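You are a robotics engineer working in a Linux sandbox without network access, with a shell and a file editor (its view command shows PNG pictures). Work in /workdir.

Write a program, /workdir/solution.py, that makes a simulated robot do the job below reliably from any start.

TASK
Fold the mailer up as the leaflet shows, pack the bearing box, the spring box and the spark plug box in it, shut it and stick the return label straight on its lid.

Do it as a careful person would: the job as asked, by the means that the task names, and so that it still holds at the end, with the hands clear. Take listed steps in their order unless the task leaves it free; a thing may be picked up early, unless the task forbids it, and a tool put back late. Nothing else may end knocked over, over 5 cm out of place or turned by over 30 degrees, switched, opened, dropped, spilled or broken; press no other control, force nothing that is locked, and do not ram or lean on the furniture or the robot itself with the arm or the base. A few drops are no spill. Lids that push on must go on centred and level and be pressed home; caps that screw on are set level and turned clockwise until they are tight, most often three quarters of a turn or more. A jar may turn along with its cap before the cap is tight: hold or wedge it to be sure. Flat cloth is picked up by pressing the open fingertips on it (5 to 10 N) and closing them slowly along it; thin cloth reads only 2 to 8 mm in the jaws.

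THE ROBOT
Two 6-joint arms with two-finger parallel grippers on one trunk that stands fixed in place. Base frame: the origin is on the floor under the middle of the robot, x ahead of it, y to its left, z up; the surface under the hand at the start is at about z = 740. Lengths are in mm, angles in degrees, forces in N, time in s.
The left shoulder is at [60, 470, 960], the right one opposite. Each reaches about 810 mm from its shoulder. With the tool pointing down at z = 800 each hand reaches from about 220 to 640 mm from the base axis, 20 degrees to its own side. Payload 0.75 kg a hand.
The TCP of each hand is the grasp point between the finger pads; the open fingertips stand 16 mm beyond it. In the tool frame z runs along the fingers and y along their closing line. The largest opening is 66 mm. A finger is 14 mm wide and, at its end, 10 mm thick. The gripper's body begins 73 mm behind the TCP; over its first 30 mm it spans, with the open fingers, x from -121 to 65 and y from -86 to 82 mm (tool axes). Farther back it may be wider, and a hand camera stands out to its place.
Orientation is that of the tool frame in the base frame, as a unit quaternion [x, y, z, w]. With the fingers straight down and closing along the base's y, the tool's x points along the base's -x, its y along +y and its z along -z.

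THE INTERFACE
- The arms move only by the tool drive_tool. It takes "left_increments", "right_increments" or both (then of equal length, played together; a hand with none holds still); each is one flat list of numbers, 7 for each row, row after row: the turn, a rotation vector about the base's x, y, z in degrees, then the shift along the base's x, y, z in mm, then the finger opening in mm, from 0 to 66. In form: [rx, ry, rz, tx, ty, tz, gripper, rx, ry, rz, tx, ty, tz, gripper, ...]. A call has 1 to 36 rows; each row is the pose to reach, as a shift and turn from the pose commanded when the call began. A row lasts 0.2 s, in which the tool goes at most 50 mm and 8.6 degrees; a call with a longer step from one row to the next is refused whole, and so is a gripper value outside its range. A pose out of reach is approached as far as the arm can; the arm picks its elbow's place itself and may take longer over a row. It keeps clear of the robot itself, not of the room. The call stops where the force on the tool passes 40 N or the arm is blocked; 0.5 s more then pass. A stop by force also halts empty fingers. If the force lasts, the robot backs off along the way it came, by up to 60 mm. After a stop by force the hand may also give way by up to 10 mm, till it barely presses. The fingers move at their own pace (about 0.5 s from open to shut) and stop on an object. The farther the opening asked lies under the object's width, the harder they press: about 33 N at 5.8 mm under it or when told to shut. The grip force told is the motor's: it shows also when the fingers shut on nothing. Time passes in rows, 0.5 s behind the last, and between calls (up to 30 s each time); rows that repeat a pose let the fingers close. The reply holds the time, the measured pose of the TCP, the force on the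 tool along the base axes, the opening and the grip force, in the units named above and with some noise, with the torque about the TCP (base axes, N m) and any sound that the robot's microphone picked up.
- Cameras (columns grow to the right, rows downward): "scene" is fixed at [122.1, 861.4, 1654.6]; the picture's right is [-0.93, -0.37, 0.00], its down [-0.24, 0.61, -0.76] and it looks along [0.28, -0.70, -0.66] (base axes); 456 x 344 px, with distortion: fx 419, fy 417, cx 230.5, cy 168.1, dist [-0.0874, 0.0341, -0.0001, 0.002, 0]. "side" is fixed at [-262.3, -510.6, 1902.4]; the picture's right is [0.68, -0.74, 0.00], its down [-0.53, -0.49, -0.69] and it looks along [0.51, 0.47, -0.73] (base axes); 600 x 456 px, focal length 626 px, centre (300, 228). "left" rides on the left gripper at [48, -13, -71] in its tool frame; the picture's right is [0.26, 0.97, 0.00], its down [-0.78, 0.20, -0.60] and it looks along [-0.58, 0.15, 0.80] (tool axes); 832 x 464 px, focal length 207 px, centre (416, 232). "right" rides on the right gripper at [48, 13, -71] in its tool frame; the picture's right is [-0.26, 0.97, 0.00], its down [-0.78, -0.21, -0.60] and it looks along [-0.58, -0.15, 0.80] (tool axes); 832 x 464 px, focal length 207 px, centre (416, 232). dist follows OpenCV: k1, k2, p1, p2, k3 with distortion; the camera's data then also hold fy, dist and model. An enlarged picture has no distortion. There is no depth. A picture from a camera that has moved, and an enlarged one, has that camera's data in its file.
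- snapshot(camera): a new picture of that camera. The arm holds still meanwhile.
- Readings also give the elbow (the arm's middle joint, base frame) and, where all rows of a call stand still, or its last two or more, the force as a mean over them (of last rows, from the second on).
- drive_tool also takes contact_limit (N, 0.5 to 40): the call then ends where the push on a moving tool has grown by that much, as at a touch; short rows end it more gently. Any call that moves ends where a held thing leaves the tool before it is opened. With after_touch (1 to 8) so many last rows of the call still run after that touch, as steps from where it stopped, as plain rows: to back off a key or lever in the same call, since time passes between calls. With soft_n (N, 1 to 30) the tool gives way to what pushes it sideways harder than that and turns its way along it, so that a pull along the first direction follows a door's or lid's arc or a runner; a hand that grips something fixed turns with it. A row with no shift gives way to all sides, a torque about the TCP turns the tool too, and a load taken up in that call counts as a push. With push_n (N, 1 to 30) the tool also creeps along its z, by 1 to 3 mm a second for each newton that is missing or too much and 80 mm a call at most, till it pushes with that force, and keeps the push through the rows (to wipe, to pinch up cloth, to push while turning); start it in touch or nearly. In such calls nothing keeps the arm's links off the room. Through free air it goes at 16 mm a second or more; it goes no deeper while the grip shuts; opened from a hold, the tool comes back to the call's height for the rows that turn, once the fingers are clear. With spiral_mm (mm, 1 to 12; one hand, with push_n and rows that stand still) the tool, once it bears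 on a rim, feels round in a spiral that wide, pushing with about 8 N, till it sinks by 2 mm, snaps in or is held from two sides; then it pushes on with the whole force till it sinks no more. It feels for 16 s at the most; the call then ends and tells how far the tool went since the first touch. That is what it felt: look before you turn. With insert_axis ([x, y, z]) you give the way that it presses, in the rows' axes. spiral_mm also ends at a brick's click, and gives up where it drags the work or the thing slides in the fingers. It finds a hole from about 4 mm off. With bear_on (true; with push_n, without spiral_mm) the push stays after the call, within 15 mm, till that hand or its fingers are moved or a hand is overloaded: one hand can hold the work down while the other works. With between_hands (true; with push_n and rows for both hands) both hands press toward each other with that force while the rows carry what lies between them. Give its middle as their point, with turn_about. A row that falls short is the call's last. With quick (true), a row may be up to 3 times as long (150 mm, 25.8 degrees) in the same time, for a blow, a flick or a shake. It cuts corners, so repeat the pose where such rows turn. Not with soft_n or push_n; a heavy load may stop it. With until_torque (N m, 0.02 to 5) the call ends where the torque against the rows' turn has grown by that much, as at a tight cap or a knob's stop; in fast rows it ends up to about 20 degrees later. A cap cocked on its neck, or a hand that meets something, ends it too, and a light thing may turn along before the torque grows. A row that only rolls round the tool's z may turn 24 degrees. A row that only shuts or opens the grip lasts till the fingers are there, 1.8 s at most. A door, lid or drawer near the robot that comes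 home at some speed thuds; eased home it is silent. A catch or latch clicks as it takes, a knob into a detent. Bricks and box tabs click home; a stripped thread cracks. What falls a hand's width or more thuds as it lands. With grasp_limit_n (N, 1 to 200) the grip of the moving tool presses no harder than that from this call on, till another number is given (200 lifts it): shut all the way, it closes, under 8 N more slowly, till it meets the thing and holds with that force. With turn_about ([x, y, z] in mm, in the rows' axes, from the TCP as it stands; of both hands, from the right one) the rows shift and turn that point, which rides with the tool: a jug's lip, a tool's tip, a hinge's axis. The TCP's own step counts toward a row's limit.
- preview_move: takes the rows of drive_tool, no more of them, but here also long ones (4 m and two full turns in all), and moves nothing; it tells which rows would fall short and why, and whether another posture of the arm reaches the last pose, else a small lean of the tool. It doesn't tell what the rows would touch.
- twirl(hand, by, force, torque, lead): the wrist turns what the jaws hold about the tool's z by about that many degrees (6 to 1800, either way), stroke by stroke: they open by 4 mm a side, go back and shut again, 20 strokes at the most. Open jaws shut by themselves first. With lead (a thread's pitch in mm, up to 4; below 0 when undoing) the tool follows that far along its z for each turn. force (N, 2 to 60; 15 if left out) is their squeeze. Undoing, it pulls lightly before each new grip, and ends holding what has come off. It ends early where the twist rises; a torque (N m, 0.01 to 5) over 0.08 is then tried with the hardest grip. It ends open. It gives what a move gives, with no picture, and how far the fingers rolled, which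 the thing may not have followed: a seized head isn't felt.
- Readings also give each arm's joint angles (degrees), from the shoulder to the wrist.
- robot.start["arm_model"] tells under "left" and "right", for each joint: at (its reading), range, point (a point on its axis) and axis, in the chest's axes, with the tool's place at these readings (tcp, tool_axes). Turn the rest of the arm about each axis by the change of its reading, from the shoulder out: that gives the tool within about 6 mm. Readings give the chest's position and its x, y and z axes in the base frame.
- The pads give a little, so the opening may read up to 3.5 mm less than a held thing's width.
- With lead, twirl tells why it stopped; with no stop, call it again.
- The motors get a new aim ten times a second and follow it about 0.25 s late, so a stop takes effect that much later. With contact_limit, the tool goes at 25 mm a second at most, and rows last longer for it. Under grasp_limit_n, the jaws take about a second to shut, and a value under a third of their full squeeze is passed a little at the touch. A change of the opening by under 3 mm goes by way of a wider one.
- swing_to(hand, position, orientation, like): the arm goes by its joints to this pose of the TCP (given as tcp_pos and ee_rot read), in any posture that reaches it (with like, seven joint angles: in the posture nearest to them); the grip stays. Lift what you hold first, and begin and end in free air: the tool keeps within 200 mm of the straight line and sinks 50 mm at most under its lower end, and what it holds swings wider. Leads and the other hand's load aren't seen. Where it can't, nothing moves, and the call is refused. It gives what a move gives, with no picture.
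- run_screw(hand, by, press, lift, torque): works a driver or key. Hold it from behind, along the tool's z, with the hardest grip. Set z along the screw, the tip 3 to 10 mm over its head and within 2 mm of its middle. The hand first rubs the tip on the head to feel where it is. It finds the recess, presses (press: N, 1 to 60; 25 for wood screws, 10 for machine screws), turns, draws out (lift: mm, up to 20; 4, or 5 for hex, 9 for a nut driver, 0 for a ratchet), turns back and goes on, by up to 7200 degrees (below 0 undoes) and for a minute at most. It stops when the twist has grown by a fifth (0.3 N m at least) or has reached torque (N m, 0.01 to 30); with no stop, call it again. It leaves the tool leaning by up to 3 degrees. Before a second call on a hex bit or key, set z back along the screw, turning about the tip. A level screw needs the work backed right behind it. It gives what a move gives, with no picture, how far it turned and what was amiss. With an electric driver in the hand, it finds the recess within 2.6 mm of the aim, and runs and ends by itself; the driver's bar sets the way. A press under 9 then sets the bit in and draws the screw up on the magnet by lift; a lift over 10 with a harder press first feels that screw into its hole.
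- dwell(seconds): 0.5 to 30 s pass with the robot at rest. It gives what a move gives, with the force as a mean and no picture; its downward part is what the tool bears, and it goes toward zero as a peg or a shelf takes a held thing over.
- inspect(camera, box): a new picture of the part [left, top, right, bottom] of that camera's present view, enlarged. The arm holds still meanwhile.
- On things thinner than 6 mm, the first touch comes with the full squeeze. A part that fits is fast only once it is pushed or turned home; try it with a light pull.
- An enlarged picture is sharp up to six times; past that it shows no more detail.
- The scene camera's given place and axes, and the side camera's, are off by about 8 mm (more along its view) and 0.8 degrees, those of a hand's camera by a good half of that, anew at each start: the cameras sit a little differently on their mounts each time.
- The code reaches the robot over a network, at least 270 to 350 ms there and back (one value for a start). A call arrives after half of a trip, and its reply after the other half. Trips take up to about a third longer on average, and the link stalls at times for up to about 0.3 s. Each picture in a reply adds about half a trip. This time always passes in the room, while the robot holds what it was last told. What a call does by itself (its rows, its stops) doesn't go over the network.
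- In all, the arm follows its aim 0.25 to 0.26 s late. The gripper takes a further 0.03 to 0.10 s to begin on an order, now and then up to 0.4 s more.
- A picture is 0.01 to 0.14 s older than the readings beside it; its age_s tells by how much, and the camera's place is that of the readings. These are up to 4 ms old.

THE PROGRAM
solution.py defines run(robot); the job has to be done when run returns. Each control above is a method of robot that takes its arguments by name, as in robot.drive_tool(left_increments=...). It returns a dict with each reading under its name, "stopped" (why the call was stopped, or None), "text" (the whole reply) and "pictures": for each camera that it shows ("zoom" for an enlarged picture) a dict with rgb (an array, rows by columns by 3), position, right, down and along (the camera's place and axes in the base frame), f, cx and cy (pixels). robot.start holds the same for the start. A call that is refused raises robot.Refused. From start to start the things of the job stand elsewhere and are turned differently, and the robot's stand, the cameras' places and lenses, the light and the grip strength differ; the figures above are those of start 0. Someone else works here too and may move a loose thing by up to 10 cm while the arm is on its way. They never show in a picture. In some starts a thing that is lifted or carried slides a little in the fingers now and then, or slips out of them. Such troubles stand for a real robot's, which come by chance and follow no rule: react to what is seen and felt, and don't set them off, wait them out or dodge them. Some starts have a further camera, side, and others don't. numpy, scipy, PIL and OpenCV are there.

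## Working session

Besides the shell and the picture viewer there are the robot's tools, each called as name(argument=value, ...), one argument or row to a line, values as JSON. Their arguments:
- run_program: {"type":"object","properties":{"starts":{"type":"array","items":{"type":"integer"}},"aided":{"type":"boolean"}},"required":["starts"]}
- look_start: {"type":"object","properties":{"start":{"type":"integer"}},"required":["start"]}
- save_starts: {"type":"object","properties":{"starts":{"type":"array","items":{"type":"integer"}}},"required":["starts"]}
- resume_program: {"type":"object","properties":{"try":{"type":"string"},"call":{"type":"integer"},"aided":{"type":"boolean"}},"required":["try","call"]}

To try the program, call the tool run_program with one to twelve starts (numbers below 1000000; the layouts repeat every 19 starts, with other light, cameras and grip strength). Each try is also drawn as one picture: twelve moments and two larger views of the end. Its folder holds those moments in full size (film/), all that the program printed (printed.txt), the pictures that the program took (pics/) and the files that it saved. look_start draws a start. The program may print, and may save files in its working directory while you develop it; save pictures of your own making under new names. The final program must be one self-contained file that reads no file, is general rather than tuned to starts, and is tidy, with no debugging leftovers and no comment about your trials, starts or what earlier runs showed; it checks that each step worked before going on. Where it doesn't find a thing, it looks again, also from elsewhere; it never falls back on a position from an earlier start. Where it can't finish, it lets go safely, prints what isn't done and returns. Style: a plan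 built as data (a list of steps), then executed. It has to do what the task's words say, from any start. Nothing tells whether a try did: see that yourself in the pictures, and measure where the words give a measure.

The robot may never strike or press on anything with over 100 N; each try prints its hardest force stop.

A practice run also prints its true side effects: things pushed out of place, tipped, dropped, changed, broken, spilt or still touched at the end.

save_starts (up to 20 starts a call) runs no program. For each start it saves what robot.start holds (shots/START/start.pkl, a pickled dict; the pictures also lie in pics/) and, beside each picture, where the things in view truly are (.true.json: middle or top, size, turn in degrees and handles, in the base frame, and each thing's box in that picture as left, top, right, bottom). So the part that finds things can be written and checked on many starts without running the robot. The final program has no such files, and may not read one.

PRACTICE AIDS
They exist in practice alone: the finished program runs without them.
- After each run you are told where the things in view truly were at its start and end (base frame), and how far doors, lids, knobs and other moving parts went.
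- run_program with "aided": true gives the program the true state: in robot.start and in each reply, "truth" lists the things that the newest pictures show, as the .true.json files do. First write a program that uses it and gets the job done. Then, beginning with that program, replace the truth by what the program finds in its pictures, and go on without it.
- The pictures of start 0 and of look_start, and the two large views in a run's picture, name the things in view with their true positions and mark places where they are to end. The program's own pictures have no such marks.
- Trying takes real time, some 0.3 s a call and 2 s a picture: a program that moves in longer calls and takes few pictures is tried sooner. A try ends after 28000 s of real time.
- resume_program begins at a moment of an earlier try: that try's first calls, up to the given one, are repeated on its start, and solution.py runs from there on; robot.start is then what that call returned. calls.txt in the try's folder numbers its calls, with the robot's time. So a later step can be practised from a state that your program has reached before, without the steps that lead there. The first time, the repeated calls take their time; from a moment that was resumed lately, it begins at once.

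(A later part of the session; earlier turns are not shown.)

```bash
cd /workdir && ls && ls s w runs && cat s/a_geo.py
```

```text
pics
runs
s
shots
solution.py
start0
w
runs:
002_start0
003_start0
004_start0
005_start0
006_start0
006_start13
007_start13
008_start0
009_start0
010_start0
011_start0
012_start0
013_start0
014_start0
015_start0
016_start0
017_start0
018_start0
019_start0
020_start0
021_start0
022_start0

s:
a_geo.py
b_bot.py
d_fold.py
x_dev.py
x_dry.py

w:
a.png
b.png
cal.py
dry.py
exp.py
f.txt
fits.pkl
geo.py
kin.py
last.sh
lib0.py
lib1.py
mont.py
p.sh
t.py
import itertools

import cv2
import numpy as np
from scipy.ndimage import map_coordinates
from scipy.optimize import least_squares
from scipy.spatial import ConvexHull
from scipy.spatial.transform import Rotation

HANDS = ('left', 'right')
TABLE = 740.0
X, Y, Z = np.eye(3)


class Failed(Exception):
    """A step did not come off."""


# ---------------------------------------------------------------- geometry

def vec(*a):
    return np.array(a, float).ravel()


def unit(v):
    v = np.asarray(v, float)
    return v / np.linalg.norm(v)


def sind(a):
    return np.sin(np.radians(a))


def cosd(a):
    return np.cos(np.radians(a))


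def wrap(a, period=360):
    return (a + period / 2) % period - period / 2


def turn(rotvec):
    """Matrix of a rotation vector in degrees."""
    return cv2.Rodrigues(np.radians(np.asarray(rotvec, float)))[0]


def rotvec(R):
    return np.degrees(Rotation.from_matrix(R).as_rotvec())


def aim(body, camera):
    """Tool axes, from the way from fingertips to wrist and the side that the camera is on."""
    z = -unit(body)
    x = unit(vec(camera) - z * (z @ vec(camera)))
    return np.column_stack([x, np.cross(z, x), z])


def lean(x, y):
    """The direction that leans from the vertical by these angles toward x and y."""
    return unit([np.tan(np.radians(x)), np.tan(np.radians(y)), 1])


def polar(azimuth, elevation=0):
    return vec(cosd(elevation) * cosd(azimuth), cosd(elevation) * sind(azimuth), sind(elevation))


class Frame:
    """A place and heading on the table."""

    def __init__(self, x=0, y=0, yaw=0, z=TABLE):
        self.origin, self.yaw, self.R = vec(x, y, z), yaw, turn(Z * yaw)

    def out(self, p):
        return self.origin + np.asarray(p, float) @ self.R.T

    def into(self, p):
        return (np.asarray(p, float) - self.origin) @ self.R


# ---------------------------------------------------------------- the arms

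TIP = 16.0
SHOULDER = {'left': vec(60, 470, 960), 'right': vec(60, -470, 960)}
SENSE = {'left': vec(-1, 1, 1, -1, 1, -1), 'right': np.ones(6)}
UPPER_ARM, FOREARM, HAND = vec(59.55, 0, 300), 300.0, 199.8
Q_MIN = np.radians([-175, -104, 2, -175, -105, -175])
Q_MAX = np.radians([175, 70, 178, 175, 126, 175])
STIFFNESS = vec(180, 260, 500, 70, 280, 10)


def about_y(a):
    c, s = np.cos(a), np.sin(a)
    return np.array([[c, 0, s], [0, 1, 0], [-s, 0, c]])


def about_z(a):
    c, s = np.cos(a), np.sin(a)
    return np.array([[c, -s, 0], [s, c, 0], [0, 0, 1]])


def chain(hand, q):
    """TCP, tool axes, and a point and the direction of each joint's axis."""
    R0 = about_z(q[0])
    R1 = R0 @ about_y(q[1])
    R2 = R1 @ about_y(q[2])
    R3 = R2 @ about_z(q[3])
    R4 = R3 @ about_y(q[4])
    R = R4 @ about_z(q[5])
    shoulder = SHOULDER[hand]
    elbow = shoulder + R1 @ UPPER_ARM
    wrist = elbow + R2[:, 2] * FOREARM
    points = np.array([shoulder, shoulder, elbow, wrist, wrist, wrist])
    axes = np.array([Z, R0[:, 1], R0[:, 1], R2[:, 2], R3[:, 1], R4[:, 2]])
    return wrist + R[:, 2] * HAND, R, points, axes


def forward(hand, q):
    return chain(hand, q)[:2]


def inverse(hand, p, R, near=None):
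    """Joint angles for a TCP pose, or None out of reach."""
    w = p - R[:, 2] * HAND - SHOULDER[hand]
    upper, crook = np.linalg.norm(UPPER_ARM), np.arctan2(UPPER_ARM[0], UPPER_ARM[2])
    c = (w @ w - upper ** 2 - FOREARM ** 2) / (2 * upper * FOREARM)
    if abs(c) > 1:
        return None
    waist, bend = np.arctan2(w[1], w[0]), np.arccos(c)
    shoulder = (np.arctan2(np.hypot(w[0], w[1]), w[2]) - crook
                - np.arctan2(FOREARM * np.sin(bend), upper + FOREARM * c))
    W = (about_z(waist) @ about_y(shoulder + bend + crook)).T @ R
    options = [vec(waist, shoulder, bend + crook, np.arctan2(s * W[1, 2], s * W[0, 2]),
                   s * np.arccos(np.clip(W[2, 2], -1, 1)), np.arctan2(s * W[2, 1], -s * W[2, 0]))
               for s in (1, -1)]
    return options[0] if near is None else min(options, key=lambda q: abs(q - near).sum())


def leeway(q):
    """Degrees to the nearest joint limit or to the stretched elbow."""
    if q is None:
        return -1.0
    return np.degrees(min((q - Q_MIN).min(), (Q_MAX - q).min(), q[2] - np.radians(20)))


def droop(hand, q):
    """How far the joints sag under the arm's weight, and how far they trail for friction."""
    _, R, points, axes = chain(hand, q)
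    shoulder, elbow, wrist = points[[0, 2, 3]]
    torque = np.zeros(6)
    for mass, centre, joint in ((0.79, shoulder + (elbow - shoulder) * 0.85, 1),
                                (0.32, elbow + (wrist - elbow) * 0.35, 2),
                                (0.41, elbow + (wrist - elbow) * 0.85, 3),
                                (0.115, wrist + R[:, 2] * 47, 4),
                                (0.65, wrist + R[:, 2] * 95 - R[:, 0] * 12, 5)):
        arm = centre - points[:joint + 1]
        torque[:joint + 1] += (axes[:joint + 1, 1] * arm[:, 0] - axes[:joint + 1, 0] * arm[:, 1]) * mass * 0.00981
    sag = torque * vec(0, 0.18, 0.125, 1, 0.6, 2.8)
    play = vec(0.17, 0.43, 0.3, 0.25, 0.33, 0.2) + abs(torque) * vec(0, 0.095, 0.04, 0, 0, 0)
    return np.radians(sag), np.radians(play)


def give(hand, q, force):
    """How far beyond their place the joints are aimed for the fingertips to push with this force."""
    p, R, points, axes = chain(hand, q)
    return np.cross(axes, (p + R[:, 2] * TIP - points) / 1000) @ force / STIFFNESS


def block(x, y, z):
    return np.array(list(itertools.product(x, y, z)), float)


def gripper_parts(opening):
    """The corners of the gripper's convex parts, in tool axes from between the fingertips."""
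    parts = []
    for s in (1, -1):
        parts.append(np.vstack([block((-w, w), (s * (opening / 2 + a), s * (opening / 2 + b)), [-d])
                                for d, w, a, b in ((0, 6.5, 0, 9), (30, 16, 0, 17), (66, 28, 4, 28), (89, 28, 4, 28))]))
    return parts + [block((-25, 25), (-86, 86), (-120, -89)), block((25, 68), (-28, 28), (-115, -82)),
                    block((-121, -25), (-25, 25), (-155, -102)), block((-35, 35), (-42, 42), (-240, -120))]


# ---------------------------------------------------------------- the mailer

def mirrored(half):
    return list(half) + [(-x, y) for x, y in half[::-1]]


def make_panels():
    """name: (parent, point on the hinge, the way it points when flat, outline), in the flat blank."""
    notch = [(0.01, -109), (5, -110.3), (9, -114), (10.5, -119.5)]
    panels = {
        'base': (None, (0, 0), (0, 1), mirrored([(103.3, -56.5), (103.3, 56.5)])),
        'front': ('base', (0, -56.5), (0, -1), mirrored(notch + [(100, -119.5), (100, -56.5)])),
        'back': ('base', (0, 56.5), (0, 1), mirrored([(100, 56.5), (100, 119.5)])),
        'lid': ('back', (0, 119.5), (0, 1), mirrored([(92, 119.5), (92, 229.5)])),
        'tuck': ('lid', (0, 229.5), (0, 1),
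                 mirrored([(87, 229.5), (87, 265), (84, 275), (77, 282.5), (66.5, 285.5)])),
    }
    ear = [(100, 60), (148.5, 60), (151.5, 63), (151.5, 101.5), (127, 115), (100, 117.5)]
    edge = [(173.1, -53.5), (233, -50.5), (233, -40), (236, -38), (236, -20), (233, -18)]
    side = {
        'outer': ('base', 103.3, [(103.3, -57.5), (166.2, -57.5), (166.2, 57.5), (103.3, 57.5)]),
        'top': ('outer', 166.2, [(166.2, -53.5), (173.1, -53.5), (173.1, 53.5), (166.2, 53.5)]),
        'inner': ('top', 173.1, edge + [(x, -y) for x, y in edge[::-1]]),
        'front ear': ('front', 100, [(x, -y) for x, y in ear[::-1]]),
        'back ear': ('back', 100, ear),
        'wing': ('lid', 92, [(92, 122.5), (100, 122.5), (110, 127), (122, 136), (135, 152), (145, 168),
                             (145, 203), (92, 222)]),
    }
    for hand, s in SIDE.items():
        for name, (parent, x, outline) in side.items():
            panels[f'{hand} {name}'] = (f'{hand} {parent}' if parent in side else parent, (s * x, 0), (s, 0),
                                        [(s * a, b) for a, b in outline[::s]])
    return {name: (parent, vec(*at, CARD / 2), vec(*way, 0), np.array([(*p, CARD / 2) for p in outline]))
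            for name, (parent, at, way, outline) in panels.items()}


CARD = 3.0
SIDE = {'left': -1, 'right': 1}
OTHER = {'left': 'right', 'right': 'left'}
PANELS = make_panels()


def fold_up(angles):
    """For each panel the rotation and shift from the flat blank, in the mailer's frame."""
    placed = {'base': (np.eye(3), np.zeros(3))}
    for name, (parent, at, way, _) in PANELS.items():
        if parent:
            R0, t0 = placed[parent]
            R = turn(vec(way[1], -way[0], 0) * angles.get(name, 0))
            placed[name] = R0 @ R, t0 + R0 @ (at - R @ at)
    return placed


def pave(outline, step):
    """Points along a flat outline and over its inside."""
    rim = [a + (b - a) * t for a, b in zip(outline, np.roll(outline, -1, 0))
           for t in np.linspace(0, 1, int(np.linalg.norm(b - a) / step) + 1, endpoint=False)]
    low, high, flat = outline.min(0), outline.max(0), outline[:, :2].astype(np.float32)
    return np.array(rim + [(x, y, low[2]) for x in np.arange(low[0], high[0], step) for y in np.arange(low[1], high[1], step)
                           if cv2.pointPolygonTest(flat, (float(x), float(y)), False) > 0])


SHUT_FINGERS = np.unique(ConvexHull(np.vstack(gripper_parts(0)[:2])).equations.round(5), axis=0)


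def stand_off(p, R, points, way):
    """How far along `way` the shut fingers at p must move to just touch these points, and the point touched."""
    depth = (points - p) @ R @ SHUT_FINGERS[:, :3].T + SHUT_FINGERS[:, 3]
    rate = SHUT_FINGERS[:, :3] @ (way @ R)
    rate = np.where(abs(rate) < 1e-6, 1e-6, rate)
    enter = np.where(rate > 0, depth / rate, -np.inf).max(1)
    leave = np.where(rate < 0, depth / rate, np.inf).min(1)
    i = np.where(leave > enter, leave, -np.inf).argmax()
    return leave[i], points[i]
```

```bash
cd /workdir && cat s/b_bot.py s/d_fold.py
```

```text
# ---------------------------------------------------------------- moving

class Key:
    """A pose to pass through, in the frame of the move.

    p: where the point `at` (tool axes, from between the fingertips) goes; R: tool axes; grip: the opening;
    push: the force that the fingertips exert; rows: how long it takes; swing: go there by the joints.
    """

    def __init__(self, p=None, R=None, grip=None, push=(0, 0, 0), rows=None, at=(0, 0, 0), swing=False):
        self.p, self.R, self.grip, self.push = p, R, grip, vec(push)
        self.rows, self.at, self.swing = rows, vec(at), swing


class Arm:
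    """What is known of one arm: the errors of its readings, and what it was last told."""

    def __init__(self, hand):
        self.hand, self.offset, self.trail = hand, np.zeros(6), np.zeros(6)
        self.command = self.q = self.push = self.grip = None

    def read(self, reply):
        """The joint angles as the motors read them."""
        h = self.hand
        near = np.radians(np.delete(reply[h + '_joint angles'], 2)) * SENSE[h]
        q = inverse(h, vec(reply[h + '_tcp_pos']), Rotation.from_quat(reply[h + '_ee_rot']).as_matrix(), near)
        return near if q is None else q

    def tips(self, q=None):
        """The point between the fingertips and the tool axes; by default where they were last sent."""
        p, R = forward(self.hand, self.q if q is None else q)
        return p + R[:, 2] * TIP, R

    def route(self, frame, keys):
        """Joint angles, push and opening for each row through these keys."""
        h, q, push, grip, rows = self.hand, self.q, self.push, self.grip, []
        for key in keys:
            p0, R0 = self.tips(q)
            R1 = R0 if key.R is None else frame.R @ key.R
            p1 = p0 if key.p is None else frame.out(key.p) - R1 @ key.at
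            push1, grip1, q0 = frame.R @ key.push, grip if key.grip is None else key.grip, q
            if key.swing:
                q1 = inverse(h, p1 - R1[:, 2] * TIP, R1)
                if leeway(q1) < 0:
                    raise Failed(f'the {h} hand cannot reach {np.round(p1)}')
                n = key.rows or int(np.degrees(abs(q1 - q0) * vec(0.25, 0.25, 0.2, 0.14, 0.16, 0.13)).max() * 1.3) + 2
            else:
                spin = rotvec(R1 @ R0.T)
                n = key.rows or int(max(np.linalg.norm(p1 - p0) / 25, np.linalg.norm(spin) / 5)) + 1
            for t in np.arange(1, n + 1) / n:
                if key.swing:
                    q = q0 + (q1 - q0) * t
                else:
                    R = turn(spin * t) @ R0
                    near, q = q, inverse(h, p0 + (p1 - p0) * t - R[:, 2] * TIP, R, q)
                    if leeway(q) < 0 or abs(q - near).max() > 1:
                        raise Failed(f'the {h} hand cannot go straight to {np.round(p1)}')
                rows.append((q, push + (push1 - push) * t, grip + (grip1 - grip) * t if key.rows else grip1))
            push, grip = push1, grip1
        return rows

    def advance(self, q, push, grip):
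        """The pose to command so that the soft joints come to rest at q."""
        h = self.hand
        load = give(h, q, push)
        self.trail = np.clip(self.trail + np.degrees(q + load - self.q - give(h, q, self.push)) / 0.08, -1, 1)
        self.q, self.push, self.grip = q, push, grip
        sag, play = droop(h, q)
        return forward(h, q - self.offset - sag + play * self.trail + load)


class Motion:
    """Both arms, driven in true coordinates."""

    def __init__(self, robot):
        self.robot, self.reply = robot, robot.start
        self.arms = {h: Arm(h) for h in HANDS}

    def settle(self, hand):
        """Make the command known: aim the arm at where it stands."""
        arm = self.arms[hand]
        q = arm.read(self.reply)
        p, R = forward(hand, q - droop(hand, q)[0])
        self.reply = self.robot.swing_to(hand=hand, position=list(p), orientation=list(Rotation.from_matrix(R).as_quat()),
                                         like=self.reply[hand + '_joint angles'])
        arm.command, arm.q, arm.push, arm.trail = (p, R), q + arm.offset, np.zeros(3), np.zeros(6)
        if arm.grip is None:
            arm.grip = float(np.clip(self.reply[hand + '_opening'], 0, 66))

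    def measured(self, hand):
        arm = self.arms[hand]
        return arm.tips(arm.read(self.reply) + arm.offset)

    def opening(self, hand):
        return self.reply[hand + '_opening']

    def go(self, frame, keys, **options):
        """Play the keys of one hand or both together."""
        routes = {h: self.arms[h].route(frame, k) for h, k in keys.items() if k}
        last = {h: self.arms[h].command for h in routes}
        rows = []
        for i in range(max(map(len, routes.values()))):
            new = {h: self.arms[h].advance(*r[min(i, len(r) - 1)]) for h, r in routes.items()}
            steps = {h: (new[h][0] - last[h][0], rotvec(new[h][1] @ last[h][1].T)) for h in new}
            n = int(max(max(np.linalg.norm(d) / 49, np.linalg.norm(r) / 8.5) for d, r in steps.values())) + 1
            rows += [{h: (last[h][0] + d * t, turn(r * t) @ last[h][1], self.arms[h].grip) for h, (d, r) in steps.items()}
                     for t in np.arange(1, n + 1) / n]
            last = new
        calls = -(-len(rows) // 36)
        for part in np.array_split(np.array(rows), calls):
            increments = {}
            for h in routes:
                p0, R0 = self.arms[h].command
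                increments[h + '_increments'] = [float(v) for p, R, grip in (row[h] for row in part)
                                                 for v in (*rotvec(R @ R0.T), *(p - p0), grip)]
                self.arms[h].command = part[-1][h][:2]
            self.reply = self.robot.drive_tool(**increments, **options)
            if self.reply['stopped']:
                why = self.reply['stopped']
                for h in HANDS:
                    self.settle(h)
                raise Failed(why)

    def wait(self, seconds):
        self.reply = self.robot.dwell(seconds=seconds)


# ---------------------------------------------------------------- folding

HOME = (345, 50, -90)
PRESS = 26.0


def along(a, points):
    """Linear interpolation in a table of {angle: value}."""
    return vec([np.interp(a, list(points), column) for column in np.array([vec(v) for v in points.values()]).T])


class Folding:
    """The moves on the mailer. Poses are in its frame: x to its right, y toward the lid, z up from the table."""

    def go(self, **keys):
        self.m.go(self.mailer, keys)

    def where(self, hand):
        p, R = self.m.arms[hand].tips()
        return self.mailer.into(p), self.mailer.R.T @ R

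    def parked(self, hand, grip=0):
        s = SIDE[hand]
        return Key((s * 230, -20, 190), aim(lean(s * 15, -10), X * s - Y * 0.5), grip, swing=True)

    def hold(self, hand, spot, tilt, camera):
        """Press the blank to the table at this spot."""
        body, p = lean(*tilt), vec(*spot, CARD + 1.5)
        R = aim(body, camera)
        self.holding = p
        return [Key((SIDE[hand] * 170, -25, 130), R, 0, swing=True), Key(p + body * 85 + Z * 8), Key(p + Z * 8),
                Key(p, rows=2), Key(p, push=-Z * PRESS, rows=3)]

    def hold_tray(self, hand):
        return self.hold(hand, (SIDE[hand] * 45, -4), (SIDE[hand] * 26, -14), Y)

    def bracing(self, keys):
        """Keys for the holding hand that take up the sideways push of these."""
        return [Key(self.holding, push=-Z * PRESS - k.push * (0.8, 0.8, 0), rows=k.rows) for k in keys]

    def release(self, hand):
        p, R = self.where(hand)
        return [Key(rows=2), Key(p + Z * 12, rows=2), Key(p + Z * 12 - R[:, 2] * 85), Key((SIDE[hand] * 170, -25, 130))]

    def edge_keys(self, hinge, way, reach, tilt, camera, stiff, squeeze):
        """key(angle): the shut fingertip bears on the edge of a flap and carries it round by friction."""
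        def key(a, r=reach, rows=2, rise=0, load=1.0, down=0, swing=False):
            out, round_ = way * cosd(a) + Z * sind(a), Z * cosd(a) - way * sind(a)
            R = aim(lean(*along(a, tilt)), camera)
            push = load * (round_ * min(a / 14, 1) * stiff - out * along(a, squeeze)) - Z * down
            return Key(hinge + out * r - round_ * CARD / 2 + Z * rise, R, 0, push, rows,
                       (0, -9 * np.sign(R[:, 1] @ way), 0), swing)
        return key

    def catch_edge(self, hand, key, reach):
        """Slide the fingertip along the table up to the edge."""
        self.go(**{hand: [key(0, reach + 12, None, 70, 0, swing=True), key(0, reach + 12, None, 7, 0),
                          key(0, reach + 9, 2, 0, 0), key(0, reach + 9, 2, 0, 0, 6)]})
        return [key(0, reach, 4, 0, 0.5, 6), key(0, reach, 3, 0, 1.1, 6), key(0)]

    def both(self, hand, keys):
        self.go(**{hand: keys, OTHER[hand]: self.bracing(keys)})

    def back_wall(self):
        self.go(right=self.hold('right', (25, -5), (30, -25), X - Y * 0.3), left=[self.parked('left')])
        tilt = {0: (-3, -10), 20: (-8, -10), 50: (-22, -5), 100: (-28, 5), 150: (-28, 10)}
        key = self.edge_keys(vec(-106, 56.5, 1.5), Y, 160, tilt, -X + Y * 0.3, 1.9, {0: 9, 40: 8, 100: 7, 125: 4, 150: 1.5})
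        self.both('left', self.catch_edge('left', key, 160) + [key(a) for a in (2, 4, 7, 11, 16, 22, 30, 40, 50, 60, 70, 80, 88)])
        self.go(right=[Key(rows=2), Key((35, -12, 18), rows=2), Key((130, -60, 90)), Key((230, -60, 150))])
        self.go(left=[key(a) for a in (96, 104, 112, 120, 128, 135, 141, 146, 149)])
        self.check()
        self.m.wait(15)
        self.go(left=[key(a, 166, 1, load=0) for a in (140, 130, 120, 110, 100, 90)] + [key(82, 200, None, load=0), Key((-200, 60, 210))])
        self.check()

    def front_wall(self):
        self.go(left=self.hold_tray('left'), right=[self.parked('right')])
        tilt = {0: (0, 12), 30: (6, 10), 60: (12, 0), 100: (20, -15), 143: (20, -22)}
        key = self.edge_keys(vec(55, -56.5, 1.5), -Y, 63, tilt, X, 4.5, {0: 12, 90: 11, 120: 6, 143: 3})
        self.both('right', self.catch_edge('right', key, 63) + [key(a) for a in (3, 7, 12, 18, 25, 33, 42, 52, 62, 72, 80, 88)])
        self.go(left=self.release('left'))
        self.go(right=[key(a) for a in (95, 102, 110, 120, 128, 135, 140, 143)])
        self.check()
        self.m.wait(15)
        self.go(right=[key(a, 65, 1, load=0) for a in (135, 125, 115, 105, 95)] + [key(85, 90, None, load=0), Key((150, -50, 150))])
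        self.check()

    def swing_keys(self, hand, flap, standing, height, reach, poses):
        """key(angle): the shut fingertip pushes a flap round its upright hinge. poses: {angle: (azimuth, elevation, roll)}"""
        s, (_, at, way, outline) = SIDE[hand], PANELS[flap]
        face = pave(outline, 2) - Z * CARD / 2

        def key(a, gap=0, rows=2, r=reach, swing=False):
            azimuth, elevation, roll = along(a, poses)
            R = aim(polar(azimuth, elevation) * (s, 1, 1), -Z) @ turn(Z * roll * s)
            Rf, tf = fold_up({**standing, flap: a})[flap]
            p = Rf @ (at + way * r + Y * height) + tf
            off, self.touched = stand_off(p, R, face @ Rf.T + tf, -Rf[:, 2])
            return Key(p - Rf[:, 2] * (off + gap), R, 0, Rf[:, 2] * (0 if gap else 2), rows, swing=swing)
        return key
```

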